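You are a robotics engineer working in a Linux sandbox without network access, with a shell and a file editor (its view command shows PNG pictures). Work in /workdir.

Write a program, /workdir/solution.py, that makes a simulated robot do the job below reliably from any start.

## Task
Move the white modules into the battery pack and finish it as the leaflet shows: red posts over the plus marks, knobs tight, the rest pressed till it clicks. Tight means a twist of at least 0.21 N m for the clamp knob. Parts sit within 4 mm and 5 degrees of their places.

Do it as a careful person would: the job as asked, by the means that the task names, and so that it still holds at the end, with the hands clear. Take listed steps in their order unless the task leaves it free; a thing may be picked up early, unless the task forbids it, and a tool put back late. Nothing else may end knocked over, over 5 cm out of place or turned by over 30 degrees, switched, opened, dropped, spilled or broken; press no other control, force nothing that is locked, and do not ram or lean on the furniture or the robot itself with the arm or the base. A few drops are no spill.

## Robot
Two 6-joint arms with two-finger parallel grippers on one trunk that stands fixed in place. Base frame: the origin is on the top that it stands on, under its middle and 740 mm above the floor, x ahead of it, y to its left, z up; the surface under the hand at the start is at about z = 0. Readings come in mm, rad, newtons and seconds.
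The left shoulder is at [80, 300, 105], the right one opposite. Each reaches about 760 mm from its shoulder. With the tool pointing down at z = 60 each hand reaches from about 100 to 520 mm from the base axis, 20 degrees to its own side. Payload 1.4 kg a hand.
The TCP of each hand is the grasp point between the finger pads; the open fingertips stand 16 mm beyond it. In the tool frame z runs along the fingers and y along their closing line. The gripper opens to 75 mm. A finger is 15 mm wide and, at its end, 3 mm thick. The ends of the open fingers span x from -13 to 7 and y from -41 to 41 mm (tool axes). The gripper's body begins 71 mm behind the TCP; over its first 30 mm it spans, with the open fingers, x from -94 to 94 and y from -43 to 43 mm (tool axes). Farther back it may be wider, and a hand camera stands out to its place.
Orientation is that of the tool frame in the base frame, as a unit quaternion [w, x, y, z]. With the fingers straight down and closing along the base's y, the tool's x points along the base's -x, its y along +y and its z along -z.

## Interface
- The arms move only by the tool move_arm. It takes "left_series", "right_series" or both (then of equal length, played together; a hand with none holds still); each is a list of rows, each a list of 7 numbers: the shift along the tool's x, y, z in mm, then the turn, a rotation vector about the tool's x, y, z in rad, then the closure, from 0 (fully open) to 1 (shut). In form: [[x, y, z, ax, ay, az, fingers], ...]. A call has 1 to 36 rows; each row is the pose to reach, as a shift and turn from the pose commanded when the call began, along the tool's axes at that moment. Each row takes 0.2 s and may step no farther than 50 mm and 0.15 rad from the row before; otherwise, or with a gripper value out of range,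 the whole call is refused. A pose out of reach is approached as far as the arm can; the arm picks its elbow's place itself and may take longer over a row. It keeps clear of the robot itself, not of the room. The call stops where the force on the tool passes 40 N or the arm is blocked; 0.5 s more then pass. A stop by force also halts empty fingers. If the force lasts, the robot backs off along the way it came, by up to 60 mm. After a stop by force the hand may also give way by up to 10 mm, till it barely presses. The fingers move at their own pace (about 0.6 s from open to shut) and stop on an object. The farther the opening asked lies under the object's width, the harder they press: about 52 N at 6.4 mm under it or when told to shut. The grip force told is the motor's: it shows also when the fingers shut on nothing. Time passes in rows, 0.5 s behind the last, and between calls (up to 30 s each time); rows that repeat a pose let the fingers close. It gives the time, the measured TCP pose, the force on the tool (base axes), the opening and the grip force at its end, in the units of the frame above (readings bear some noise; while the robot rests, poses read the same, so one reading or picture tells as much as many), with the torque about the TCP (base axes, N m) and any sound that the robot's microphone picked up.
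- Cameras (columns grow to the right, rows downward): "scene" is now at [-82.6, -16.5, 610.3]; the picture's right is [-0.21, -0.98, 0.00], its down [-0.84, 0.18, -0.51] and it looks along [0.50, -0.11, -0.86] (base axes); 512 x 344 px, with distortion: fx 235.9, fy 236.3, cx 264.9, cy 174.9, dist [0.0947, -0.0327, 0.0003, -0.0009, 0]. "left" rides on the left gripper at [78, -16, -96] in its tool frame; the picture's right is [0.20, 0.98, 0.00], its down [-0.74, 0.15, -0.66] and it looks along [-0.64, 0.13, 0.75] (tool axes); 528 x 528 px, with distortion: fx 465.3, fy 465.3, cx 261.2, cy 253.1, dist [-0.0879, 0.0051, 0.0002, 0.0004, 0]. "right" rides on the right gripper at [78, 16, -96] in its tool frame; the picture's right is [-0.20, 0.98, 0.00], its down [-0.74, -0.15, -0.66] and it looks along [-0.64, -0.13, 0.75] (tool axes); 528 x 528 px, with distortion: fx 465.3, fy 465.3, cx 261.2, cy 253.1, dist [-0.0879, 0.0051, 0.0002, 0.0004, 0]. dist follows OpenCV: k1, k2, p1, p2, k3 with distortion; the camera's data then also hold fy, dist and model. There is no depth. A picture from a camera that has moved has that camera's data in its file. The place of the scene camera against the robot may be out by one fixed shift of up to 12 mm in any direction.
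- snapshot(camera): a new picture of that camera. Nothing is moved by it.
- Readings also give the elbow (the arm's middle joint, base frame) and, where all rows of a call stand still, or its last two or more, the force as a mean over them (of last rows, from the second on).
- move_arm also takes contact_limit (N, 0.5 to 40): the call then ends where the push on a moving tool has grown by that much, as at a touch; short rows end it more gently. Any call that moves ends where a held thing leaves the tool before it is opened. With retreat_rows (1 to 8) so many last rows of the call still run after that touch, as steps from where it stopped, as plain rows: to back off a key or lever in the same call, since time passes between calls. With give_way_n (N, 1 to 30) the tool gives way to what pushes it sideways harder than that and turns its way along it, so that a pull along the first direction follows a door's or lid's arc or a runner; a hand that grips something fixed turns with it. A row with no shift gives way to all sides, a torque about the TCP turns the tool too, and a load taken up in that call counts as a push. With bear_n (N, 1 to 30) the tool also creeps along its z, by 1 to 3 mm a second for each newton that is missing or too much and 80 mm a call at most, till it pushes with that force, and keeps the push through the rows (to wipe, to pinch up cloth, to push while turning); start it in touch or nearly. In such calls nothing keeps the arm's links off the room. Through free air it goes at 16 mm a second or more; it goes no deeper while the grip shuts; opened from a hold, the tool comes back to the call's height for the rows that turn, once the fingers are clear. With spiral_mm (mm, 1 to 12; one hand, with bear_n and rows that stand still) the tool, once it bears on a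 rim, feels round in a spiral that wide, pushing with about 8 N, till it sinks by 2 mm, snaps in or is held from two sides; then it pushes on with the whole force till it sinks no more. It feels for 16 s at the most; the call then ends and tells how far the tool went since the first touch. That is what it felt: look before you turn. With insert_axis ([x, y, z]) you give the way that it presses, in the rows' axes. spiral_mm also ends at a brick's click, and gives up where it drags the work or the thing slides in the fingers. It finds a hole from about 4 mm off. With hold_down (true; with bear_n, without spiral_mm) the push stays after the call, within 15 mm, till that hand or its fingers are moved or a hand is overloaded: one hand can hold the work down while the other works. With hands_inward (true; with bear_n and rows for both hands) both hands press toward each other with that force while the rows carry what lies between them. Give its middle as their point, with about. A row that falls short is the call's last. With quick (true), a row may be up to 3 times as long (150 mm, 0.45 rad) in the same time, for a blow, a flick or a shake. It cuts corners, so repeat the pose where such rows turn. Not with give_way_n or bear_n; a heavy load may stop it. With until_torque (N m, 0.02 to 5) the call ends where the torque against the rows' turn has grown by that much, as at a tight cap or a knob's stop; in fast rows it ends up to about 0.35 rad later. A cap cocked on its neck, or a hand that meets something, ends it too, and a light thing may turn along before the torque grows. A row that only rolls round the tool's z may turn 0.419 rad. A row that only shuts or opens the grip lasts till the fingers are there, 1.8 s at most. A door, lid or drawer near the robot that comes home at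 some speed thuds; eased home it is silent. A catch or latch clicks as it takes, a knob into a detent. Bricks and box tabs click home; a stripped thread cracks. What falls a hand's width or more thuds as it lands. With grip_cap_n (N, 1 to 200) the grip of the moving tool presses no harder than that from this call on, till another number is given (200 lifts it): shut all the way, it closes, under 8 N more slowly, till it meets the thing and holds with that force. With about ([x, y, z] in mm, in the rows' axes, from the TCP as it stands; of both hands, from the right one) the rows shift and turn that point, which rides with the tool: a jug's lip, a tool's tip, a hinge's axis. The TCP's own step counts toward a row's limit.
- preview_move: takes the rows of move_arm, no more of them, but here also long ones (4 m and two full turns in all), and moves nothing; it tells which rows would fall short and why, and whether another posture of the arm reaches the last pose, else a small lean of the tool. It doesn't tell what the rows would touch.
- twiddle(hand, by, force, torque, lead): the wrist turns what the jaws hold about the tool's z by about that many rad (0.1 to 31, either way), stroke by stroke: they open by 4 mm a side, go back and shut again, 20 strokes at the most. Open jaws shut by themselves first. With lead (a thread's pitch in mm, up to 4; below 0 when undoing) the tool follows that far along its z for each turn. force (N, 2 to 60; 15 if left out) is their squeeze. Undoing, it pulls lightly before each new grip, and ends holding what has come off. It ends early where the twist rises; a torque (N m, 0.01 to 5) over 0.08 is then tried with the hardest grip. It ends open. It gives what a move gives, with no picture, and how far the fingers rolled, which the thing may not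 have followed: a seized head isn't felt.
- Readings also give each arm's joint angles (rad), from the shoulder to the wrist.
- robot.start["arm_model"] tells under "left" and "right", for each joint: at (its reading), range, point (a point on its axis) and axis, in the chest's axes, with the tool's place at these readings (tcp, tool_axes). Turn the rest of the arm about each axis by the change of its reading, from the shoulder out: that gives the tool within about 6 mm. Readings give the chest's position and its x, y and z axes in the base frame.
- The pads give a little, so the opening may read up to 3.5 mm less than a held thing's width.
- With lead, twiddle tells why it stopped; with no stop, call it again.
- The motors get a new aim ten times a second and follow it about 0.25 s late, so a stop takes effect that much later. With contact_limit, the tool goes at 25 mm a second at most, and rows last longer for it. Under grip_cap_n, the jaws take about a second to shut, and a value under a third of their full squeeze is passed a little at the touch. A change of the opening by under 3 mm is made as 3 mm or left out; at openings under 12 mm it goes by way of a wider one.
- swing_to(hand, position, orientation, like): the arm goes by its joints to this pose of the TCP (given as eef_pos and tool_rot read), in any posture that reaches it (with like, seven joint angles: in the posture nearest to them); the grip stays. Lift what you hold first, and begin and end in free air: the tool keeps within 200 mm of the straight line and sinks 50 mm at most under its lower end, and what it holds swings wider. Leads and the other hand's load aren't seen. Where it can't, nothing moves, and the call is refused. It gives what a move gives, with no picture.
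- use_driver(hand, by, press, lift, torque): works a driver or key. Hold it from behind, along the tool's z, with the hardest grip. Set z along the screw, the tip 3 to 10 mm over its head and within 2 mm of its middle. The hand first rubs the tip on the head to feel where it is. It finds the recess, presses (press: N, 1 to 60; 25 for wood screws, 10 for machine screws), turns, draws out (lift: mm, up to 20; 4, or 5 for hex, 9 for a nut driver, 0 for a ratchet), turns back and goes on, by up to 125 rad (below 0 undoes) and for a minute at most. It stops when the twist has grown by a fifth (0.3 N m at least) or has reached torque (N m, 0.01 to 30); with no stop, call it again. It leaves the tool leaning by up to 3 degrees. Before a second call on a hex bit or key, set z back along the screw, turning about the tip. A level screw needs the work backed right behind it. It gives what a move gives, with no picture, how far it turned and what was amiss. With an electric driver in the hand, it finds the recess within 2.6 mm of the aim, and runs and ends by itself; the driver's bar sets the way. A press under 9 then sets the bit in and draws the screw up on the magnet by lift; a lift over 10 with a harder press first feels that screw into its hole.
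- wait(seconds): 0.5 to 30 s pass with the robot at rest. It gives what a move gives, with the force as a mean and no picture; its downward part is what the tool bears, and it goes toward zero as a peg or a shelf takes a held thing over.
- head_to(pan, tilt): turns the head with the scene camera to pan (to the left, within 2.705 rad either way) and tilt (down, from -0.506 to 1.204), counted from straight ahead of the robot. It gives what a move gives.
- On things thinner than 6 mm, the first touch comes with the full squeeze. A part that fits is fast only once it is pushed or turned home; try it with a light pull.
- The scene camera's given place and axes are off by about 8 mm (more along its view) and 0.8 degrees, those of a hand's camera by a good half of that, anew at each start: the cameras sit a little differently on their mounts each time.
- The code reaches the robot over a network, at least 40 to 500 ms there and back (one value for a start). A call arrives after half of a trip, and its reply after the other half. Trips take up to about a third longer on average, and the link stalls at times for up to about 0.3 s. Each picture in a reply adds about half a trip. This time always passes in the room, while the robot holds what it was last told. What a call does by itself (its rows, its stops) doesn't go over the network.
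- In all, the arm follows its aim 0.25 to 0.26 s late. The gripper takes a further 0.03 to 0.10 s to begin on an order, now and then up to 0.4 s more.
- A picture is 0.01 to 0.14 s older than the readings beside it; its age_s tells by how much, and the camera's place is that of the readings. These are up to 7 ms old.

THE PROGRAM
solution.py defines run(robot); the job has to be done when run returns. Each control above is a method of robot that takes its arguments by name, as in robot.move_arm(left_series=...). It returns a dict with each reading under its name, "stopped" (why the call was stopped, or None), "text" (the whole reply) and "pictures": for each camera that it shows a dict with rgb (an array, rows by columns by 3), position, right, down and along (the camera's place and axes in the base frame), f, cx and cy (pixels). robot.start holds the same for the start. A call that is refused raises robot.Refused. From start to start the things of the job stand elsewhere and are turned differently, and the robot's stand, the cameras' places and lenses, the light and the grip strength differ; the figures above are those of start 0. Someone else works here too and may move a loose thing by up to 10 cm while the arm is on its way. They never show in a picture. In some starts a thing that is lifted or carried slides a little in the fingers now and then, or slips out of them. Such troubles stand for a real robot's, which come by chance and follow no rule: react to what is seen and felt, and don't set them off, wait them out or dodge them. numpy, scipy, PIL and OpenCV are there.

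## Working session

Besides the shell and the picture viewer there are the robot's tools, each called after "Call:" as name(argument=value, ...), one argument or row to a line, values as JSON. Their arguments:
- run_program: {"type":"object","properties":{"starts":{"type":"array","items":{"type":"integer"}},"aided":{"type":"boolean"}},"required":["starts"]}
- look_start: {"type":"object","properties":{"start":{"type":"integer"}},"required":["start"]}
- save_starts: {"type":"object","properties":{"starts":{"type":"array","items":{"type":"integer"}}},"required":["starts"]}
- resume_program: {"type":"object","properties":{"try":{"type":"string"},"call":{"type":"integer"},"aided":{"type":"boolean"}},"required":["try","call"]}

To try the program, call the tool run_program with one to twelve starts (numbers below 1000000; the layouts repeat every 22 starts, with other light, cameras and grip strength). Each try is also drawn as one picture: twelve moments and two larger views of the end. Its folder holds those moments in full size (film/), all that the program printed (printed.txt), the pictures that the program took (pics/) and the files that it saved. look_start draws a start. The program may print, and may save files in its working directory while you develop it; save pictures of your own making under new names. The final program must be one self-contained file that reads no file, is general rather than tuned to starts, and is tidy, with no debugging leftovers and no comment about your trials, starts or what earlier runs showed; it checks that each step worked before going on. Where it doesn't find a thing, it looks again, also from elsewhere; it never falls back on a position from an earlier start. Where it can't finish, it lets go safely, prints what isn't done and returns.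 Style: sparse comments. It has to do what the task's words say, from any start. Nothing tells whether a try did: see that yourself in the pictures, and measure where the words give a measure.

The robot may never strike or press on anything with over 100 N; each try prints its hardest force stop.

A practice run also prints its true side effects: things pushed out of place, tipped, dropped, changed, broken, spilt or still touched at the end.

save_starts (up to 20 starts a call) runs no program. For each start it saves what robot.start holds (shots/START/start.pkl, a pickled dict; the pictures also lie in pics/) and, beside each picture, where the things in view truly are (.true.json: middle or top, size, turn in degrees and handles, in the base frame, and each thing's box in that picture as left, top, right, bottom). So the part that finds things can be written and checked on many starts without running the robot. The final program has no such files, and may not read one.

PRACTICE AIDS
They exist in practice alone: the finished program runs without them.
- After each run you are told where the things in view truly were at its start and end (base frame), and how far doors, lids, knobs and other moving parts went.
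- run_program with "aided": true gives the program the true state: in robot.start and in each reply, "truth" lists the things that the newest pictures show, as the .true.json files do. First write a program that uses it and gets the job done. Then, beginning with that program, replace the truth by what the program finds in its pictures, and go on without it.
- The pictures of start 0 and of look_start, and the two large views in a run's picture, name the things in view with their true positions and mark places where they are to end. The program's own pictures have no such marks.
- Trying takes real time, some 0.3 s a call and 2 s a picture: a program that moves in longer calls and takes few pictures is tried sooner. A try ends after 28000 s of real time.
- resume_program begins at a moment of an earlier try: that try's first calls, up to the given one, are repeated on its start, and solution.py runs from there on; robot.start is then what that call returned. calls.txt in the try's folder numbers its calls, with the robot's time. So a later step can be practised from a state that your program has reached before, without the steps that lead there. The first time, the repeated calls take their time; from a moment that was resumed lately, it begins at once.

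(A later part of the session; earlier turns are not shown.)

```bash
cd /workdir && cat src/k_work.py src/x_log.py src/x_run.py
```

```text
# The job: the leaflet's steps, in their order.

NOTCH, KNOB_GAP, KNOB_TOOL = 7.2 * DEG, 48.0, 112.0
THREAD_TOP, PITCH, TIGHT = 82.3, 1.0, 0.4
CLICKING = (LINK, RED_CAP, BLACK_CAP, MONITOR, PLUG)


class Seat:
    """A part's place in the chassis; mouth is the height over it at which the part meets the rim of what takes it."""

    def __init__(self, kind, x, y, z, mouth, yaw=0.0):
        self.kind, self.local, self.mouth = kind, flat(x, y, yaw, z), mouth
        self.thing, self.fast, self.turns = None, False, 0.0


def leaflet_steps():
    return [[Seat(MODULE, (k - 1.5) * BAY, 0, FLOOR, 18, k * math.pi) for k in range(4)],
            [Seat(SPACER, k * BAY, 0, FLOOR, 57) for k in range(-2, 3)],
            [Seat(FRAME, 0, 0, 68, 16)],
            [Seat(KNOB, s * STUD, 0, THREAD_TOP, 2) for s in BOTH],
            [Seat(LINK, k * BAY, POST if k else -POST, 70.5, 11.5) for k in range(-1, 2)],
            [Seat(RED_CAP, 1.5 * BAY, -POST, 70.3, 11.7)],
            [Seat(BLACK_CAP, -1.5 * BAY, -POST, 70.3, 11.7)],
            [Seat(MONITOR, -75, -94, 12, 9.2)],
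            [Seat(PLUG, 75, -94, 12, 9.2)]]


class Job(Handler):
    def __init__(self, robot):
        super().__init__(robot)
        self.steps = leaflet_steps()

    def seat_pose(self, seat):
        T = self.chassis.T @ seat.local
        if seat.kind in (LINK, RED_CAP, BLACK_CAP):
            posts = np.array([apply(inv(T) @ module.T, (0, s * POST, 59.5)) for module in self.world.all(MODULE) for s in BOTH])
            posts = posts[np.linalg.norm(posts, axis=1) < 45]
            slope = (posts[-1, 1] - posts[0, 1]) / (posts[-1, 0] - posts[0, 0]) if len(posts) > 1 else 0.0
            T = T @ flat(*posts.mean(0)[:2], slope)
        return T

    def route(self, thing, seats):
        kind = thing.kind
        goals = [Stop(functools.partial(self.seat_pose, seat), turn, seat.mouth, self.chassis, seat)
                 for seat in seats for turn in turns_of(kind)]
        sockets = [Stop(lambda s=stand: s.T @ pose((44 if kind is PLUG else -44, 0, 6.7)), turn, 9.3, stand)
                   for stand in self.world.all(STAND) for turn in (0, math.pi) if kind in (MONITOR, PLUG)]
        return self.planner.route(thing, goals, sockets, self.failed_grasps(thing))

    def clicked(self, arm, most):
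        """Presses harder step by step; gives whether a click was heard."""
        for force in range(8, most + 1, 4):
            if arm.heard("snap", "click"):
                break
            arm.follow([arm.joints_for(shifted(arm.tool, (0, 0, -2)))], push=force)
            dbg('press', force, arm.tool[:3, 3], arm.sounds) #dbg
        return arm.heard("snap", "click")

    def fit_in(self, thing, stop):
        seat, arm = stop.seat, self.arms[thing.hand]
        if seat.kind is KNOB:
            self.enter(thing, stop, lambda: self.start_thread(thing, stop))
        else:
            self.enter(thing, stop, lambda: self.height_over(thing, stop) < min(stop.mouth - 3, 8))
            self.take_up(arm.hand)
            seat.fast = self.clicked(arm, 28 if seat.kind in CLICKING else 8) or seat.kind not in CLICKING
        seat.thing = thing
        self.let_go(thing, stop)
        self.check(seat, arm.hand)

    def check(self, seat, hand):
        """Makes sure by sight that a part sits in its place; if not, it counts as loose again."""
        thing, world = seat.thing, self.world
        meant = inv(self.chassis.T) @ thing.T
        if thing in self.eyes.look(hand):
            return
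        dbg('NOT SEEN SEATED') #dbg
        for aside in (0.6, -0.6):
            world.loosen(thing.at, spread(2, 2))
            if thing in (self.look_at(thing.T[:3, 3], 240, aside) or ()):
                off = difference(inv(self.chassis.T) @ thing.T, meant)
                dbg('seen', mmdeg(off)) #dbg
                if np.linalg.norm(off[:3]) < 3.5 and np.linalg.norm(off[3:5]) < 4 * DEG:
                    return
                break
        else:
            self.eyes.lose(thing)
        seat.thing, seat.fast, seat.turns, thing.loose = None, False, 0.0, True
        raise Trouble(f"the {thing} does not sit in its place")

    def press_home(self, seat):
        """Presses a part from above with the shut fingers till it clicks."""
        thing = seat.thing
        obstacles = self.planner.obstacles(without=thing)
        for x in (0, -22, 22) if seat.kind is LINK else (0,):
            point = apply(thing.T, (x, 0, thing.shape.high[2]))
            tools = [pose(point, down(yaw, lean)) @ pose((0, 0, -16)) for lean in (0, 0.2, -0.2) for yaw in np.arange(12) * math.pi / 6]
            options = [(min(self.planner.margin(hand, shifted(T, (0, 0, 20))), 0.3) + T[2, 2] ** 2 - 0.1 * (hand in self.parked), hand, T)
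                       for hand in HANDS for T in tools if self.planner.margin(hand, T) > 0.08 and self.planner.room(hand, T, 0, obstacles) > 3]
            if not options:
                continue
            _, hand, T = max(options, key=lambda option: option[0])
            arm = self.take_up(hand)
            arm.closure, arm.push_at = 1.0, np.array([0, 0, 16])
            self.travel(hand, shifted(T, (0, 0, 25)))
            local = inv(thing.T) @ T
            self.eyes.look(hand)
            arm.settle(shifted(thing.T @ local, (0, 0, 6)), np.array([(0, 0, 16)]), 1.2)
            arm.sounds.clear()
            arm.move(thing.T @ local, 6, push=3)
            heard = self.clicked(arm, 32)
            arm.relax()
            arm.move(shifted(arm.tool, (0, 0, 25)), 10, touching=True)
            if heard:
                break
        seat.fast = True
        self.check(seat, next(hand for hand in HANDS if hand not in self.parked))

    def orbit(self, hand, T, axis, way):
        """Poses of the tool round a knob, as far as the arm's limits and the room allow."""
        obstacles = [(shape, at) for shape, at in self.planner.obstacles(hand) if shape in (LEAFLET.shape, TRUNK, *BERTHS)]
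        poses = [T]
        while len(poses) < 40:
            T = pose(axis) @ flat(0, 0, way * NOTCH) @ pose(-axis) @ T
            if self.planner.margin(hand, T) < 0.06 or self.planner.room(hand, T, KNOB_GAP, obstacles) < 8:
                break
            poses.append(T)
        return poses

    def start_thread(self, thing, stop):
        """Turns a knob onto its stud and tries it with a light pull."""
        arm, T = self.take_up(thing.hand), stop.pose() @ inv(thing.T)
        arm.follow([arm.joints_for(P) for P in self.orbit(arm.hand, T, stop.pose()[:3, 3], -1)], push=3, until_torque=0.35)
        turn, low = wrap(heading(arm.tool) - heading(T) + 2.5) - 2.5, arm.tool
        arm.follow([arm.joints_for(shifted(low, (0, 0, 5)))], push=-3)
        caught = arm.tool[2, 3] - low[2, 3] < 3.5 and arm.holds(thing.width)
        dbg('thread', turn / DEG, 'rise', arm.tool[2, 3] - low[2, 3]) #dbg
        if caught:
            stop.turn, stop.seat.turns = stop.turn + turn, -turn / (2 * math.pi)
        else:
            arm.follow([arm.joints_for(shifted(low, (0, 0, 12)))], touching=True)
        return caught

    def wind(self, seat, until=99.0):
        """Screws a knob down, stroke by stroke, till it is tight or has made that many turns."""
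        knob, world, width = seat.thing, self.world, KNOB.grasps[0].width

        def hold(yaw, rise=0.0):
            return pose(apply(self.chassis.T, (*seat.local[:2, 3], KNOB_TOOL + rise)), down(yaw))

        def rows(turns):
            return [arm.joints_for(hold(start - turn)) for turn in turns]

        def turned():
            return wrap(start - heading(arm.tool) - 2.5) + 2.5

        circle = np.array([hold(yaw) for yaw in np.arange(50) * NOTCH])
        hand = max(HANDS, key=lambda h: np.clip(self.planner.margin(h, circle), 0, 0.25).sum() + 0.3 * (h not in self.parked))
        arm, T = self.take_up(hand), hold(math.atan2(*(knob.T[:3, 3] - arm_foot(hand))[1::-1]))
        back, on = (self.orbit(hand, T, T[:3, 3], way) for way in (1, -1))
        start, stroke = heading(back[-1]), NOTCH * (len(back) + len(on) - 2)
        arm.closure = 1 - KNOB_GAP / FULL_GAP
        self.travel(hand, hold(start - NOTCH, 25))
        self.eyes.look(hand)
        arm.move(hold(start), 10)
        for _ in range(40):
            arm.settle(hold(start), FINGERTIPS, 1.8, 3)
            arm.grip(0)
            if not arm.holds(width):
                raise Trouble("the knob was missed")
            end, twist = min(stroke, 2 * math.pi * (until - seat.turns)), 0.0
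            if arm.follow(rows(np.arange(NOTCH, end + NOTCH / 2, NOTCH)), touching=True, until_torque=TIGHT - 0.02):
                for q in rows(np.arange(turned() + 0.06, stroke, 0.06)[:8]):
                    if twist < TIGHT and arm.holds(width):
                        arm.follow([q], touching=True)
                        twist = (STIFFNESS[5] * (q - arm.posture.q)[5] + arm.torque[2]) / 2
                        dbg('twist %.2f %.2f' % (twist, arm.torque[2])) #dbg
            seat.turns += turned() / (2 * math.pi)
            seat.fast = twist >= TIGHT and arm.holds(width)
            dbg('stroke %.0f turns %.2f' % (turned() / DEG, seat.turns), mmdeg(difference(arm.tool, hold(start - turned()))), '%.2f' % arm.torque[2], arm.posture.gap) #dbg
            arm.grip(KNOB_GAP)
            if seat.fast or seat.turns > until - 0.05:
                break
            arm.follow(rows(np.append(np.arange(turned() - NOTCH, 0, -NOTCH), 0)))
        else:
            raise Trouble("the knob does not get tight")
        T = self.chassis.T @ flat(*seat.local[:2, 3], 0, max(THREAD_TOP - PITCH * seat.turns, 75.5))
        world.define(knob, pose(T[:3, 3], rz(heading(arm.tool) + math.pi / 2 - 18 * DEG)), spread((0.4, 0.4, 1), (0.3, 0.3, 10)), world.place(self.chassis))
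        world.loosen(world.all(FRAME)[0].at, spread((0.5, 0.5, 0.5), (0.3, 0.3, 0)))
        arm.move(shifted(arm.tool, (0, 0, 30)), 10)
        fitted = self.eyes.look(hand)
        dbg('wound', knob in fitted, mmdeg(difference(inv(self.chassis.T) @ knob.T, np.eye(4)))) #dbg

    def clamp(self, seats):
        """Runs one knob down close to the frame before the other is tightened, so that the frame stays level."""
        near = THREAD_TOP - 76.8
        seats = sorted((seat for seat in seats if not seat.fast), key=lambda seat: self.nearer_hand(seat.thing.T[:3, 3]) in self.parked)
        if len(seats) == 2 and max(seat.turns for seat in seats) * PITCH < near - 0.1:
            self.wind(seats[0], near / PITCH)
        else:
            self.wind(min(seats, key=lambda seat: seat.turns))

    def advance(self, seats):
        """Does the next thing that a step needs."""
        free, thing = [seat for seat in seats if not seat.thing], self.held
        unfinished = [seat for seat in seats if seat.thing and not seat.fast]
        if thing:
            route = self.route(thing, free)
            if route is None:
                self.set_down(thing)
                raise Trouble(f"no way was found for the {thing}")
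            (self.fit_in if route[3].seat else self.put)(thing, route[3])
        elif unfinished and seats[0].kind is not KNOB:
            self.press_home(unfinished[0])
        elif not free:
            self.clamp(seats)
        else:
            self.fetch(free)

    def fetch(self, seats):
        kind = seats[0].kind
        self.search([kind] + [FULL_RACK] * (kind is SPACER), patient=not any(thing.loose for thing in self.world.all(kind)))
        loose = [thing for thing in self.world.all(kind) if thing.loose]
        routes = [(route, thing) for thing in loose for route in [self.route(thing, seats)] if route]
        if routes:
            (_, hand, grasp, _), thing = min(routes, key=lambda option: option[0][0])
            dbg('costs', [round(r[0], 1) for r, t in routes]) #dbg
            return self.pick(thing, hand, grasp)
        for thing in loose:
            drag = min(np.linalg.norm(thing.T[:3, 3] - arm_foot(hand)) for hand in HANDS) > 400 and self.planner.drag(thing, self.failed_grasps(thing))
            if drag:
                return self.draw_nearer(thing, *drag)
        raise Trouble(f"no {kind.name} was found within reach")

    def set_down(self, thing):
        route = self.planner.search(thing, self.planner.table_stops(thing), [], ())
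        if route:
            self.put(thing, route[3])

    def work(self):
        if not self.world.things:
            self.survey()
        for seats in self.steps:
            mishaps = 0
            for _ in range(30 * len(seats)):
                if all(seat.fast for seat in seats):
                    break
                checkpoint(self) #dbg
                try:
                    self.advance(seats)
                except (Trouble, self.robot.Refused) as trouble:
                    print("Trying again:", trouble)
                    dbg('TROUBLE', trouble) #dbg
                    if CFG.get('halt'): raise #dbg
                    mishaps += 1
                    if self.held:
                        self.held.setbacks += 1
                    self.recover()
                    if mishaps > 6 + 2 * len(seats):
                        break
            if not all(seat.fast for seat in seats):
                return

    def finish(self):
        for action in (self.recover, lambda: self.held and self.set_down(self.held), *(functools.partial(self.park, hand) for hand in HANDS)):
            with contextlib.suppress(Trouble, self.robot.Refused):
                action()
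        left = [seat.kind.name for seats in self.steps for seat in seats if not seat.fast]
        print("Not done: " + ", ".join(left) if left else "The pack is finished.")
import os, sys, time, pickle, traceback, json
np.set_printoptions(precision=1,suppress=True,linewidth=170)
CFG=json.load(open('/workdir/cfg.json')) if os.path.exists('/workdir/cfg.json') else {}
class Log:
    def __init__(s,robot):
        s.robot=robot; s.calls=[]; s.start=robot.start; s.Refused=robot.Refused; s.base=0
    def __getattr__(s,name):
        if name.startswith('__'): raise AttributeError(name)
        def f(**kw):
            t0=time.time()
            r=getattr(s.robot,name)(**kw)
            SPENT[name]=SPENT.get(name,0)+time.time()-t0
            s.calls.append((name,kw,{k:v for k,v in r.items() if k!='pictures'},None))
            if r.get('stopped'): dbg('STOPPED',r['stopped'].split(';')[0])
            odd=[k for k in r if k not in KNOWN and 'stopped in' not in k and 'stops so' not in k and 'joints allow' not in k and 'mean force' not in k]
            if odd: dbg('KEYS',{k:r[k] for k in odd})
            return r
        return f
    def save(s): pickle.dump(({},s.calls),open('log.pkl','wb'));pickle.dump(LAGS,open('lags.pkl','wb'))
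    @property
    def n(s): return s.base+len(s.calls)
KNOWN=['taken','stopped','text','t','chest position','chest axes','head pan, tilt','pictures']+[h+'_'+k for h in HANDS for k in ('eef_pos','tool_rot','contact_force','torque','finger_gap','grasp_force','joint angles','elbow')]
LOG=[None];SPENT={};LAGS=[]
def mmdeg(d): return '[%.1f %.1f %.1f | %.1f %.1f %.1f]'%(*d[:3],*(d[3:]/DEG))
def dbg(*a):
    if LOG[0] is None: return print(*a)
    with open('dbg.txt','a') as f: print(LOG[0].n,*a,file=f)
def shared():
    d={}
    for k in KINDS:
        d['k'+k.name]=k;d['s'+k.name]=k.shape
        for i,g in enumerate(k.grasps): d['g%d%s'%(i,k.name)]=g
    for n in ('Job','World','Arm','Eyes','Planner','Ground','Thing','Posture','Lag','Seat','Grasp','Edges'): d['c'+n]=globals()[n]
    return d
def dump(job,path):
    ids={id(v):k for k,v in shared().items()};ids[id(job.robot)]='robot'
    class P(pickle.Pickler):
        def persistent_id(s,o): return ids.get(id(o))
    P(open(path,'wb')).dump(job)
def load(path,robot):
    d=shared();d['robot']=robot
    class U(pickle.Unpickler):
        def persistent_load(s,k): return d.get(k)
    return U(open(path,'rb')).load()
class Enough(BaseException): pass
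def checkpoint(job):
    if LOG[0] is None: return
    dump(job,'ck_%d.pkl'%LOG[0].n); dbg('---')
    if sum(s.thing is not None for st in job.steps for s in st)>=CFG.get('parts',99): raise Enough()
def run(robot):
    robot=LOG[0]=Log(robot);t0=time.time()
    try:
        if robot.start['t']>0:
            job=load('/workdir/runs/%s/ck_%d.pkl'%tuple(CFG['from']),robot);robot.base=CFG['from'][1]
            fresh=Job(robot)
            for k,v in vars(fresh).items(): job.__dict__.setdefault(k,v)
            for h in HANDS:
                for k,v in vars(fresh.arms[h]).items(): job.arms[h].__dict__.setdefault(k,v)
            for a,b in zip(sum(job.steps,[]),sum(fresh.steps,[])): a.__dict__.update({k:v for k,v in vars(b).items() if k not in ('thing','fast','turns')});a.__dict__.setdefault('turns',0);a.__dict__.setdefault('fast',a.thing is not None)
            job.eyes.__dict__.setdefault('last_seen',{})
            for t in job.world.things: t.__dict__.setdefault('setbacks',0)
        else: job=Job(robot)
        if CFG.get('exp'): exec(open('/workdir/'+CFG['exp']).read(),dict(globals(),job=job,robot=robot))
        else: job.work();job.finish()
    except Enough: pass
    except Exception: dbg(''.join(l for l in traceback.format_exc().splitlines(True) if l.startswith('  File') or not l.startswith(' '))); print(traceback.format_exc().splitlines()[-1])
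    print(robot.n,'calls %.0fs'%(time.time()-t0),{k:int(v) for k,v in SPENT.items()})
    dump(job,'ck_end.pkl')
    robot.save()
```

```bash
cd /workdir && cat src/e_world.py
```

```text
# What is believed about the arms' errors, the cameras and the things: one Kalman filter.

TOLD_MOUNT = {"left": pose((78.3, -16.15, -95.4), rot((-0.5997, -0.4876, 1.3035))),
              "right": pose((78.1, 16.2, -97.9), rot((-0.5147, -0.6328, 1.6893)))}
OFFSET, FLEX, PLAY, BASE, SLACK, MOUNT = (slice(6 * k, 6 * k + 6) for k in range(6))
ARM_MEAN = np.concatenate([np.zeros(6), np.array([0, 0.04, -0.04, 0.42, 0.55, 0]) * DEG,
                           np.array([-0.18, -0.05, 0, -0.07, -0.13, -0.09]) * DEG, spread((0, 0, -1.3), (0, -1, 0)), np.zeros(12)])
ARM_SD = np.concatenate([np.array([0.7, 0.7, 0.7, 2.4, 1.6, 3.2]) * DEG, np.array([0, 0.05, 0.06, 0.15, 0.15, 0]) * DEG,
                         np.full(6, 0.06 * DEG), spread((9, 4, 2.5), (0.4, 0.5, 0)), spread(0.35, 0.09), spread(3.5, 0.3)])
ON_TABLE = spread((60, 60, 0.15), (0.1, 0.1, 15))
LYING = spread((60, 60, 0.8), (2.5, 2.5, 15))


class Thing:
    def __init__(self, kind, T, at):
        self.kind, self.shape, self.T, self.at = kind, kind.shape, T, at
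        self.hand, self.width = None, 0.0
        self.loose, self.setbacks = kind.mass > 0, 0

    def __repr__(self):
        return self.kind.name


class Posture:
    """An arm as it is read: its joints, the way each moved last, the finger gap and the force that it exerts."""

    def __init__(self, hand):
        self.hand, self.q, self.way, self.gap, self.push = hand, np.zeros(6), np.zeros(6), 75.0, np.zeros(6)
        self.held = None
        self.seen_at = None

    def weight(self, frames):
        torque = own_weight(frames)
        if self.held:
            centre = apply(frames[-1] @ self.held.T, self.held.shape.middle)
            torque = torque + torque_of(frames, centre, np.array([0, 0, -9.81 * self.held.kind.mass]))
        return torque


class World:
    def __init__(self):
        self.arms = {hand: Posture(hand) for hand in HANDS}
        self.at = {"left": slice(0, 36), "right": slice(36, 72), "scene": slice(72, 78)}
        self.x = np.concatenate([ARM_MEAN, ARM_MEAN, np.zeros(6)])
        self.x[self.at["right"]][MOUNT][2] = 2.5
        self.P = np.diag(np.concatenate([ARM_SD, ARM_SD, spread(10, 0.7)]) ** 2)
        self.head, self.things, self.spare = None, [], []
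        self.rng = np.random.default_rng(0)

    def all(self, kind):
        return [thing for thing in self.things if thing.kind is kind]

    def add(self, kind, T, sd, like=None):
        if not self.spare:
            self.spare.append(slice(len(self.P), len(self.P) + 6))
            self.P = np.pad(self.P, (0, 6))
        thing = Thing(kind, T, self.spare.pop())
        self.things.append(thing)
        self.define(thing, T, sd, like)
        return thing

    def remove(self, thing):
        self.things.remove(thing)
        self.spare.append(thing.at)

    def define(self, thing, T, sd, like=None):
        """Sets a thing's pose anew; like, a pose and its derivatives, is what it stands or hangs on."""
        thing.T = T
        J = np.zeros((6, len(self.P)))
        if like is not None:
            J[:, :like[1].shape[1]] = lever(T[:3, 3] - like[0][:3, 3]) @ like[1]
        JP = J @ self.P
        self.P[thing.at], self.P[:, thing.at] = JP, JP.T
        self.P[thing.at, thing.at] = JP @ J.T + np.diag(sd ** 2)

    def loosen(self, at, sd, arm=np.zeros(3)):
        self.P[at, at] += lever(arm) @ np.diag(sd ** 2) @ lever(arm).T

    def attach(self, thing, hand, grasp):
        """Hands a thing over to the fingers, which centre it and square it up as they shut."""
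        (T, JT), (W, JW) = self.tool(hand, True), self.place(thing)
        kept = np.array([1, 0, 1, 0, 1, 0])
        off = kept * difference(inv(T) @ W @ grasp.T, np.eye(4))
        J = kept[:, None] * (both_turned(T).T @ (lever(T[:3, 3] - W[:3, 3]) @ JW - JT))
        thing.hand, thing.width, thing.setbacks, self.arms[hand].held = hand, grasp.width, 0, thing
        self.define(thing, nudged(np.eye(4), off) @ inv(grasp.T), np.zeros(6), (np.eye(4), J))
        self.loosen(thing.at, spread((0.6, 0.4, 0.6), (0.7, 1.5, 0.7)), thing.T[:3, 3])

    def detach(self, thing, T, sd, like):
        self.arms[thing.hand].held, thing.hand = None, None
        self.define(thing, T, sd, like)

    def arm_pose(self, hand, q, way, derivatives=False):
        x, arm = self.x[self.at[hand]], self.arms[hand]
        weight = arm.weight(chain(hand, q)) - arm.push
        frames = chain(hand, q + x[OFFSET] + x[FLEX] * weight + x[PLAY] * way)
        foot = pose(arm_foot(hand))
        base = nudged(foot, x[BASE]) @ inv(foot)
        T = nudged(base @ frames[-1], x[SLACK])
        if not derivatives:
            return T
        J, joints = np.zeros((6, len(self.P))), both_turned(base) @ jacobian(frames)
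        J[:, self.at[hand]][:, :30] = np.hstack([joints, joints * weight, joints * way, lever(T[:3, 3] - foot[:3, 3]), np.eye(6)])
        return T, J

    def tool(self, hand, derivatives=False):
        return self.arm_pose(hand, self.arms[hand].q, self.arms[hand].way, derivatives)

    def joints_for(self, hand, T, way=np.zeros(6), near=None):
        """The readings at which the tool truly stands at T."""
        q = ik(hand, T)[0] if near is None else near
        for _ in range(3 if near is None else 2):
            q = ik(hand, T @ inv(self.arm_pose(hand, q, way)) @ fk(hand, q))[0]
        return q

    def riding(self, hand, local, at):
        T, J = self.tool(hand, True)
        J = lever(T[:3, :3] @ local[:3, 3]) @ J
        J[:, at] += both_turned(T)
        return T @ local, J

    def mount(self, hand):
        return nudged(TOLD_MOUNT[hand], self.x[self.at[hand]][MOUNT])

    def camera(self, eye):
        if eye in HANDS:
            return self.riding(eye, self.mount(eye), slice(self.at[eye].stop - 6, self.at[eye].stop))
        J = np.zeros((6, len(self.P)))
        J[:, self.at[eye]] = np.eye(6)
        return nudged(self.head, self.x[self.at[eye]]), J

    def place(self, thing):
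        if thing.hand:
            return self.riding(thing.hand, thing.T, thing.at)
        J = np.zeros((6, len(self.P)))
        J[:, thing.at] = np.eye(6)
        return thing.T, J

    def where(self, thing):
        return self.tool(thing.hand) @ thing.T if thing.hand else thing.T

    def robot_parts(self, eye=None):
        parts = [(TRUNK, np.eye(4))]
        for hand, arm in self.arms.items():
            parts.append((gripper_shape(round(arm.gap, 1)), self.tool(hand)))
            if hand != eye:
                parts += list(zip(LINKS, chain(hand, arm.q + self.x[self.at[hand]][OFFSET])))
        return parts

    def scene(self, eye):
        return [(thing.shape, self.where(thing)) for thing in self.things] + self.robot_parts(eye)

    def aim(self, eye, view):
        """Takes in where a camera stood for a picture."""
        if eye in HANDS:
            arm = self.arms[eye]
            arm.q = ik(eye, view.told @ inv(TOLD_MOUNT[eye]))[0]
            moved = 9.0 if arm.seen_at is None else np.abs(arm.q - arm.seen_at).max()
            keep, arm.seen_at = math.exp(-moved / 0.5 - 0.1 * (moved > 0.002)), arm.q
            at = slice(self.at[eye].start + SLACK.start, self.at[eye].start + SLACK.stop)
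            self.x[at] *= keep
            self.P[at] *= keep
            self.P[:, at] *= keep
            self.loosen(at, ARM_SD[SLACK] * math.sqrt(1 - keep ** 2))
        else:
            if self.head is not None:
                self.loosen(self.at[eye], spread(8, 0.7) * angle_between(self.head, view.told))
            self.head = view.told

    def state(self):
        return self.x.copy(), [thing.T for thing in self.things]

    def set_state(self, state, change=None):
        self.x = state[0].copy() if change is None else state[0] + change[:len(self.x)]
        for thing, T in zip(self.things, state[1]):
            thing.T = T if change is None else nudged(T, change[thing.at])

    def relative(self, eye, thing):
        """The pose of a thing (None: the eye's own gripper) in a camera's frame, and its derivatives."""
        C, JC = self.camera(eye)
        T, JT = self.place(thing) if thing else self.tool(eye, True)
        return C, inv(C) @ T, both_turned(C).T @ (JT - lever(T[:3, 3] - C[:3, 3]) @ JC)

    def sweep(self, view, edges, M, S):
        """The best change of pose M, of covariance S, by the colours beside the edges."""
        Q = apply(M, edges.points)
        values, vectors = np.linalg.eigh(S)
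        L = vectors * np.sqrt(np.maximum(values, 0))
        moves = L[:3].T + np.cross(L[3:].T, (Q - M[:3, 3])[:, None])
        B = (moves[..., :2] - moves[..., 2:] * (Q[:, :2] / Q[:, 2:])[:, None]) * view.f / Q[:, None, 2:]
        values, vectors = np.linalg.eigh(np.einsum("nji,nki->jk", B, B) / len(B))
        pixels = np.sqrt(np.maximum(values, 1e-9))
        if pixels.max() < 1.8 or edges.telling.sum() < 6:
            return np.zeros(6), min(pixels.max(), 6.0)
        B = np.einsum("nji,jk->nik", B, vectors).astype(np.float32)
        guesses = self.rng.normal(size=(int(np.clip(20 * np.prod(np.maximum(1, pixels / 2.5)), 150, 5000)), 6)) * 1.3
        guesses[0] = 0
        size = np.clip(0.12 * np.ptp(edges.uv, axis=0).min(), 1.5, 4.5)
        for gap, jitter in ((size, 3.0), (min(size, 3.0), 1.5), (min(size, 2.5), 0.0)):
            uv = edges.uv[:, None].astype(np.float32) + (B @ guesses.T.astype(np.float32)).transpose(0, 2, 1)
            best = guesses[np.argsort(0.004 * np.sum(guesses ** 2, axis=1) - edges.agreement(view, uv, gap))[:20]]
            guesses = np.vstack([best, np.repeat(best, 15, 0) + self.rng.normal(size=(300, 6)) * np.minimum(jitter / pixels, 0.5)])
        return L @ vectors @ best[0], 2.5

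    def fit(self, eye, view, thing, near=None, least=0.45, gate=30.0):
        """Fits a thing's edges in a picture and takes the result in; gives the share that fit, None if too little shows."""
        start, change = self.state(), np.zeros(len(self.P))
        index = self.things.index(thing) if thing else len(self.things) + 1 + (eye == "right") * (1 + len(LINKS))
        floor = np.diag((spread(0.12, 0.08) if eye in HANDS else spread(1.5, 0.8)) ** 2)
        C, M, H = self.relative(eye, thing)
        S = H @ self.P @ H.T + floor
        edges = Edges(view, C, self.scene(eye), index, step=5 if eye in HANDS else 2.5, most=220)
        if len(edges) < 8:
            return None
        searched = S
        if near is not None:
            N = both_turned(C).T @ np.diag(near ** -2.0) @ both_turned(C)
            searched = np.linalg.inv(np.linalg.inv(S) + N)
        offset, doubt = self.sweep(view, edges, M, searched)
        for sigma in (doubt, 1.2, 0.7) if doubt > 1.5 else (1.3, 0.7):
            pull = np.linalg.solve(S, offset)
            change = self.P @ H.T @ pull
            self.set_state(start, change)
            C, M, H = self.relative(eye, thing)
            S, base = H @ self.P @ H.T + floor, H @ change
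            edges = Edges(view, C, self.scene(eye), index, step=3.5 if eye in HANDS else 2, most=500)
            if len(edges) < 8:
                self.set_state(start)
                return None
            edges.search(view, math.ceil(2 * sigma + 1.5))
            offset = base + floor @ pull
            for wide in (1.5, 1, 1):
                moved = nudged(M, offset - base)
                Q, r, w = edges.errors(view, moved, wide * sigma)
                if thing is None:
                    w = w * (edges.points[:, 2] > -42) * edges.telling
                J = edges.jacobian(view, Q, moved[:3, 3])
                weighted = J.T * w * min(1, edges.length / 25) / (0.3 + 0.3 * sigma) ** 2
                A = weighted @ J
                offset = S @ np.linalg.solve(np.eye(6) + A @ S, A @ offset + weighted @ r)
        pull = np.linalg.solve(S, offset)
        counted = np.where(edges.telling, 1.0, 0.3) * (True if thing else edges.points[:, 2] > -42)
        share = float(counted @ w / (counted.sum() + 2))
        self.last_fit = dict(edges=edges, w=w, M=moved, surprise=float(pull @ offset), share=share)
        if share < least or pull @ offset > gate:
            self.set_state(start)
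            return min(share, 0.99 * least)
        PH = self.P @ H.T
        self.set_state(start, PH @ pull)
        self.P -= PH @ np.linalg.solve(np.eye(6) + A @ S, A) @ PH.T
        self.P = (self.P + self.P.T) / 2
        return share
```

```bash
cd /workdir && cat src/f_find.py
```

```text
# Finding things in a picture by their colours.

def rests_period(kind, rest):
    return kind.period if abs(rest[2, 2]) > 0.9 else 2 * math.pi


class Finder:
    def __init__(self, world, ground, eye, view):
        self.ground, self.eye, self.view = ground, eye, view
        self.lifts = {FRAME: (14, 0) if world.all(REST) else (14,), SPACER: (6, 0)}
        self.cell = 1 if eye == "scene" else 3
        columns, rows = np.meshgrid(np.arange(0, view.w, self.cell), np.arange(0, view.h, self.cell))
        self.uv = np.stack([columns, rows], -1).astype(np.float32)
        self.rays = view.rays(self.uv).reshape(-1, 3)
        self.camera = world.camera(eye)[0]
        self.near = np.zeros(columns.shape, np.float32)
        self.known = np.full(columns.shape, -1)
        self.cover(world.scene(eye))

    def cover(self, scene):
        near, colour, which = (v.reshape(self.near.shape) for v in cast(self.rays, self.camera, scene))
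        hit = (which >= 0) & (near > self.near)
        self.near[hit], self.known[hit] = near[hit], colour[hit]

    def seeds(self, kind, most):
        """Middles of the patches of a kind's colour that nothing known accounts for."""
        view, level = self.view, apply(kind.rests[0], kind.anchor)[2]
        ground = view.on_level(self.camera, self.uv, level)
        depth = (ground - self.camera[:3, 3]) @ self.camera[:3, 2]
        usable = self.ground.holds(ground) & (depth < (1200 if self.eye == "scene" else 620))
        taken = cv2.dilate((self.known >= 0).astype(np.uint8), np.ones((3, 3), np.uint8)) > 0
        like = (view.like(kind.colour) * view.valid)[::self.cell, ::self.cell] * usable * ~taken
        patch = min(kind.shape.radius * 0.35, 40) if kind not in (CHASSIS, MODULE) else 12
        size = patch * view.f[0] / np.median(depth[usable]) / self.cell if usable.any() else 1
        around = cv2.GaussianBlur(view.like(kind.colour)[::self.cell, ::self.cell].copy(), (0, 0), 3 * max(size, 1))
        like = cv2.GaussianBlur(like, (0, 0), max(size, 1)) - around * (kind.shape.radius < 60)
        reach = 2 * int(max(size, 1.5)) + 1
        rows, columns = np.nonzero((like >= cv2.dilate(like, np.ones((reach, reach), np.uint8))) & (like > 0.1))
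        order = np.argsort(-like[rows, columns])[:most]
        return ground[rows[order], columns[order]]

    def match(self, kind, poses, slide):
        """The best of these poses, each shifted in the picture by up to slide (mm): its score and the pose."""
        view, camera, shape = self.view, self.camera, kind.shape
        into = inv(camera)
        middle = apply(into @ poses[0], shape.middle)
        corners = np.vstack([apply(into @ T, shape.hull) for T in poses])
        if corners[:, 2].min() < 40:
            return -1.0, poses[0]
        uv = view.project(corners)
        step = max(shape.radius * view.f[0] / middle[2] / (30 if shape.radius > 100 else 17), 0.7)
        pad = int(slide * view.f[0] / middle[2] / step) + 1
        low, count = uv.min(0) - (3 + pad) * step, np.minimum(np.ptp(uv, axis=0) / step, 150).astype(int) + 7 + 2 * pad
        grid = low + step * np.stack(np.meshgrid(np.arange(count[0]), np.arange(count[1])), -1)
        hidden = lookup(self.near, grid / self.cell)
        shown = lookup(view.valid, grid) * (hidden < 1 / (middle[2] + 0.2 * shape.radius))
        table = lookup(view.like("table"), grid)
        inside = {c: shown * ((lookup(view.like(c), grid) if c != ANY else 0.7 - 0.7 * table) * 1.3 - 0.3 - 0.7 * table)
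                  for c in np.unique(shape.colours)}
        main = np.bincount(shape.colours, [np.prod(np.sort(np.ptp(s.corners, axis=0))[1:]) for s in shape.solids]).argmax()
        around = shown * (hidden == 0) * (table - (lookup(view.like(main), grid) if main != ANY else 0))
        inner = grid[pad:-pad, pad:-pad]
        rays, best = view.rays(inner).reshape(-1, 3), (-1.0, poses[0])
        for T in poses:
            M = inv(T) @ camera
            near, solid = (v.reshape(inner.shape[:2]) for v in shape.cast(M[:3, 3], rays @ M[:3, :3].T))
            body = near > 0
            ring = (cv2.dilate(body.astype(np.uint8), np.ones((5, 5), np.uint8)) > 0) & ~body
            total, weights = 0.0, 1e-6
            for evidence, mask in [(around, ring)] + [(inside[c], body & (shape.colours[solid] == c)) for c in inside]:
                if mask.any():
                    weight = math.sqrt(mask.sum())
                    total = total + cv2.matchTemplate(evidence.astype(np.float32), mask.astype(np.float32), cv2.TM_CCORR) / weight
                    weights += weight
            if body.any() and total.max() / weights > best[0]:
                shift = (np.array(np.unravel_index(total.argmax(), total.shape))[::-1] - pad) * step
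                centre = apply(T, shape.middle)
                there = view.on_level(camera, view.project(apply(into, centre)) + shift, centre[2])
                best = (float(total.max() / weights), shifted(T, there - centre))
        return best

    def guess(self, kind, seed, rest):
        period = rests_period(kind, rest)
        stride = min(0.3, 14 / kind.shape.radius)
        yaws = np.linspace(0, period, math.ceil(period / stride), endpoint=False)
        anchor = apply(rest, kind.anchor)
        poses = [flat(*seed[:2], yaw) @ pose((-anchor[0], -anchor[1], 0)) @ rest for yaw in yaws]
        score, T = self.match(kind, poses, 20 if kind in (CHASSIS, MODULE) else 0.7 * kind.shape.radius)
        if score > 0.1:
            centre = pose(apply(T, kind.shape.middle) * (1, 1, 0))
            turns = np.linspace(-1, 1, 7) * min(stride, period / 2) if period > 0.1 else [0]
            score, T = self.match(kind, [centre @ flat(0, 0, a) @ inv(centre) @ T for a in turns], 0.12 * kind.shape.radius)
        return score, T

    def leaflet(self):
        """The leaflet's pose by its lower edge: paper behind it, table before it and beside its ends."""
        def strip(x0, x1, y0, y1):
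            return np.array([(x, y, 0) for x in np.linspace(x0, x1, 9) for y in (y0, y1)])

        view, into = self.view, inv(self.camera)
        taken = cv2.dilate((self.known >= 0).astype(np.float32), np.ones((3, 3), np.uint8))
        paper, table = view.like("paper") * view.valid * (1 - taken), np.maximum(view.like("table") * view.valid, 0.7 * taken)
        parts = ((paper, strip(-200, 200, 5, 14)), (table, strip(-200, 200, -14, -7)), (table, strip(224, 250, -4, 12)),
                 (table, strip(-250, -224, -4, 12)), (paper, strip(170, 200, 5, 14)), (paper, strip(-200, -170, 5, 14)),
                 (1 - table, strip(-190, 190, 50, 110)))
        places = np.stack(np.meshgrid(np.arange(330, 740, 4), np.arange(-520, 521, 8), 0), -1).reshape(-1, 1, 3)
        best = (0.0, None)
        for yaw in np.arange(-0.5, 0.51, 0.04) - math.pi / 2:
            score, left = np.ones(len(places)), np.arange(len(places))
            for evidence, points in parts:
                uv = view.project(apply(into, places[left] + points @ rz(yaw).T))
                score[left] *= 0.15 + 0.85 * lookup(evidence, uv).mean(1)
                left = left[score[left] > max(best[0], 0.02)]
            if len(left):
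                k = left[score[left].argmax()]
                best = (float(score[k]), flat(*places[k, 0, :2], yaw))
        return best

    def guesses(self, kind, least):
        if kind is LEAFLET:
            found = [self.leaflet()] if self.eye == "scene" else []
        else:
            rests = [shifted(rest, (0, 0, lift)) for rest in kind.rests for lift in self.lifts.get(kind, (0,))]
            found = [self.guess(kind, seed, rest) for seed in self.seeds(kind, 6 + kind.count) for rest in rests]
        return [guess for guess in found if guess[0] > least]


class Ground:
    """Where the table has been seen, in cells of 10 mm."""

    def __init__(self):
        self.points = np.stack(np.meshgrid(np.arange(-150, 851, 10.0), np.arange(-950, 951, 10.0), 0.0), -1)[:, :, 0]
        self.table = np.zeros(self.points.shape[:2], bool)
        self.bare, self.outline = self.table.copy(), self.table.astype(np.uint8)

    def under(self, scene):
        mask = np.zeros(self.table.shape, np.uint8)
        for shape, T in scene:
            for solid in shape.solids if shape is TRUNK else [shape]:
                cells = (apply(T, solid.corners) - self.points[0, 0])[:, :2] / 10
                cv2.fillConvexPoly(mask, cv2.convexHull(np.round(cells).astype(np.int32)), 1)
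        return mask

    def note(self, view, camera, scene):
        Q = apply(inv(camera), self.points)
        bare = (Q[..., 2] > 50) & (Q[..., 2] < 1200) & (lookup(view.like("table") * view.valid, view.project(Q)) > 0.6)
        self.bare |= bare
        self.table |= bare | (cv2.dilate(self.under(scene), np.ones((3, 3), np.uint8)) > 0)
        cells = cv2.findNonZero(cv2.morphologyEx(self.table.astype(np.uint8), cv2.MORPH_OPEN, np.ones((5, 5), np.uint8)))
        if cells is not None:
            cv2.fillConvexPoly(self.outline, cv2.convexHull(cells), 1)

    def holds(self, P):
        return lookup(cv2.erode(self.outline, np.ones((3, 3), np.uint8)), (P - self.points[0, 0])[..., :2] / 10) > 0

    def near(self, point, reach):
        return np.exp(-np.sum((self.points - point)[..., :2] ** 2, axis=-1) / reach ** 2)

    def room(self, obstacles):
        free = cv2.morphologyEx(self.table.astype(np.uint8), cv2.MORPH_CLOSE, np.ones((2, 2), np.uint8)) & ~self.under(obstacles)
        return 10 * cv2.distanceTransform(free, cv2.DIST_L2, 5)

    def unexplained(self, scene):
        """For each cell, how much table about it has neither been seen bare nor lies by something known."""
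        known = cv2.dilate(self.under(scene), np.ones((3, 3), np.uint8))
        open_cells = cv2.erode(self.outline, np.ones((5, 5), np.uint8)) & ~known & ~self.bare
        return cv2.GaussianBlur(open_cells.astype(np.float32), (0, 0), 3)


FITS = 0.38
LARGE = (CHASSIS, FRAME, MODULE, FULL_RACK)
SEARCH_ORDER = ((CHASSIS,), (FRAME, MODULE, FULL_RACK), (LEAFLET,), (LINK, PLUG, MONITOR, KNOB), (STAND,), (SPACER, RED_CAP, BLACK_CAP))


class Eyes:
    def __init__(self, robot, world):
        self.robot, self.world, self.ground = robot, world, Ground()
        self.tables, self.leads = {eye: [] for eye in world.at}, []
        self.last_seen = {}

    def view_of(self, eye, picture):
        colour, share = table_colour(picture["rgb"])
        if share > 0.12:
            self.tables[eye].append(colour)
        view = View(picture, np.median(self.tables[eye], axis=0) if self.tables[eye] else colour)
        self.world.aim(eye, view)
        return view

    def take(self, eye):
        return self.view_of(eye, self.robot.snapshot(camera=eye)["pictures"][eye])

    def lose(self, thing):
        self.world.remove(thing)
        self.last_seen[thing.kind] = thing.T[:3, 3]
        self.ground.bare &= self.ground.near(thing.T[:3, 3], 170) < 0.37

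    def lacks(self, kind):
        if kind in (FULL_RACK, SPACER) and bool(self.world.all(RACK)) != (kind is SPACER):
            return False
        return len(self.world.all(kind)) < kind.count

    def missing(self):
        return [kind for group in SEARCH_ORDER for kind in group if self.lacks(kind)]

    def shown(self, eye, view, thing):
        """The share of a thing that should show in a picture, and how much of that shows bare table instead."""
        camera, T = self.world.camera(eye)[0], self.world.where(thing)
        Q = apply(inv(camera) @ T, thing.shape.hull)
        uv = view.project(Q)
        if Q[:, 2].max() < 30 or np.any(uv.max(0) < 0) or np.any(uv.min(0) > (view.w, view.h)):
            return 0.0, 0.0
        low, high = np.maximum(uv.min(0), -300), np.minimum(uv.max(0), 830)
        uv = np.stack(np.meshgrid(*np.linspace(low, high, 22).T), -1).reshape(-1, 2)
        uv = uv[cast(view.rays(uv), camera, [(thing.shape, T)])[2] == 0]
        if not len(uv):
            return 0.0, 0.0
        free = (cast(view.rays(uv), camera, self.world.scene(eye))[2] == self.world.things.index(thing)) * lookup(view.valid, uv)
        return float(free.mean()), float(free @ lookup(view.like("table"), uv) / (free.sum() + 1))

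    def in_range(self, eye, things, farthest):
        camera, order = self.world.camera(eye)[0], []
        for thing in things:
            x, y, z = apply(inv(camera) @ self.world.where(thing), thing.shape.middle)
            if z < farthest + thing.shape.radius and max(abs(x), abs(y)) < (1.15 if eye == "scene" else 0.6) * z + 1.3 * thing.shape.radius:
                order.append(thing)
        return sorted(order, key=lambda t: KINDS.index(t.kind))

    def track(self, eye, view, things, farthest=520):
        """Fits the things that are in range; gives those that fit."""
        return [t for t in self.in_range(eye, things, farthest) if (self.world.fit(eye, view, t, least=FITS) or 0) >= FITS]

    def look(self, eye, view=None):
        """Takes in a picture: known things are fitted, those that have gone are dropped, missing ones are sought."""
        view, world = view or self.take(eye), self.world
        farthest = 520 if eye in HANDS else 1100
        known = [t for t in world.things if t.kind is not LEAFLET and not t.hand]
        fitted = self.track(eye, view, known, farthest)
        for thing in self.in_range(eye, known, farthest):
            if thing not in fitted and thing.loose:
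                share, bare = self.shown(eye, view, thing)
                if share > 0.5 and bare > 0.55:
                    self.lose(thing)
        self.ground.note(view, world.camera(eye)[0], [(t.shape, t.T) for t in world.things if not t.hand])
        return fitted + self.discover(eye, view)

    def discover(self, eye, view):
        finder, found = Finder(self.world, self.ground, eye, view) if self.missing() else None, []
        for group in SEARCH_ORDER:
            guesses = [(*guess, kind) for kind in group if self.lacks(kind) for guess in finder.guesses(kind, 0.15)]
            for score, T, kind in sorted(guesses, key=lambda guess: -guess[0]):
                if self.lacks(kind) and (kind is LEAFLET or self.is_vacant(kind, T)):
                    plain = score > 0.25 if eye in HANDS or kind is LEAFLET else score > 0.42 and kind in LARGE
                    new = self.confirm(eye, view, kind, T) if plain else []
                    if new:
                        finder.cover([(thing.shape, thing.T) for thing in new])
                    elif kind is not LEAFLET:
                        self.leads.append((kind, T, score))
                    found += new
        return found

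    def is_vacant(self, kind, T, overlap=10.0, without=None):
        others = [(t.shape, t.T) for t in self.world.things if not t.hand and t.kind is not LEAFLET and t is not without]
        centre = apply(T, kind.shape.middle)[None]
        return all(gap_between(kind.shape, T, shape, at, 1) > -overlap and shape.distance(apply(inv(at), centre), 1) > 0
                   for shape, at in others + [(TRUNK, np.eye(4))])

    def confirm(self, eye, view, kind, T):
        """Adds a thing where its edges bear the guess out, with what belongs to it."""
        world = self.world
        thing = world.add(kind, T, LYING if kind in (MONITOR, PLUG) else ON_TABLE)
        if kind is LEAFLET:
            return [thing]
        least, shows = 0.5 if eye in HANDS else 0.35, self.shown(eye, view, thing)[0] > (0.4 if kind in LARGE else 0.6)
        if not shows or (world.fit(eye, view, thing, spread(3, 3), least) or 0) < least or not self.is_vacant(kind, thing.T, 4.5, thing):
            world.remove(thing)
            return []
        like, tight = world.place(thing), spread((1, 1, 0.1), (0.2, 0.2, 0.7))
        if kind is FULL_RACK:
            spacers = [world.add(SPACER, thing.T @ slot, tight, like) for slot in SLOTS]
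            rack = world.add(RACK, thing.T, tight, world.place(thing))
            world.remove(thing)
            return spacers + [rack]
        if kind is FRAME and not world.all(REST):
            return [thing, world.add(REST, shifted(thing.T, (0, 0, -14)), 3 * tight, like)]
        return [thing]
```

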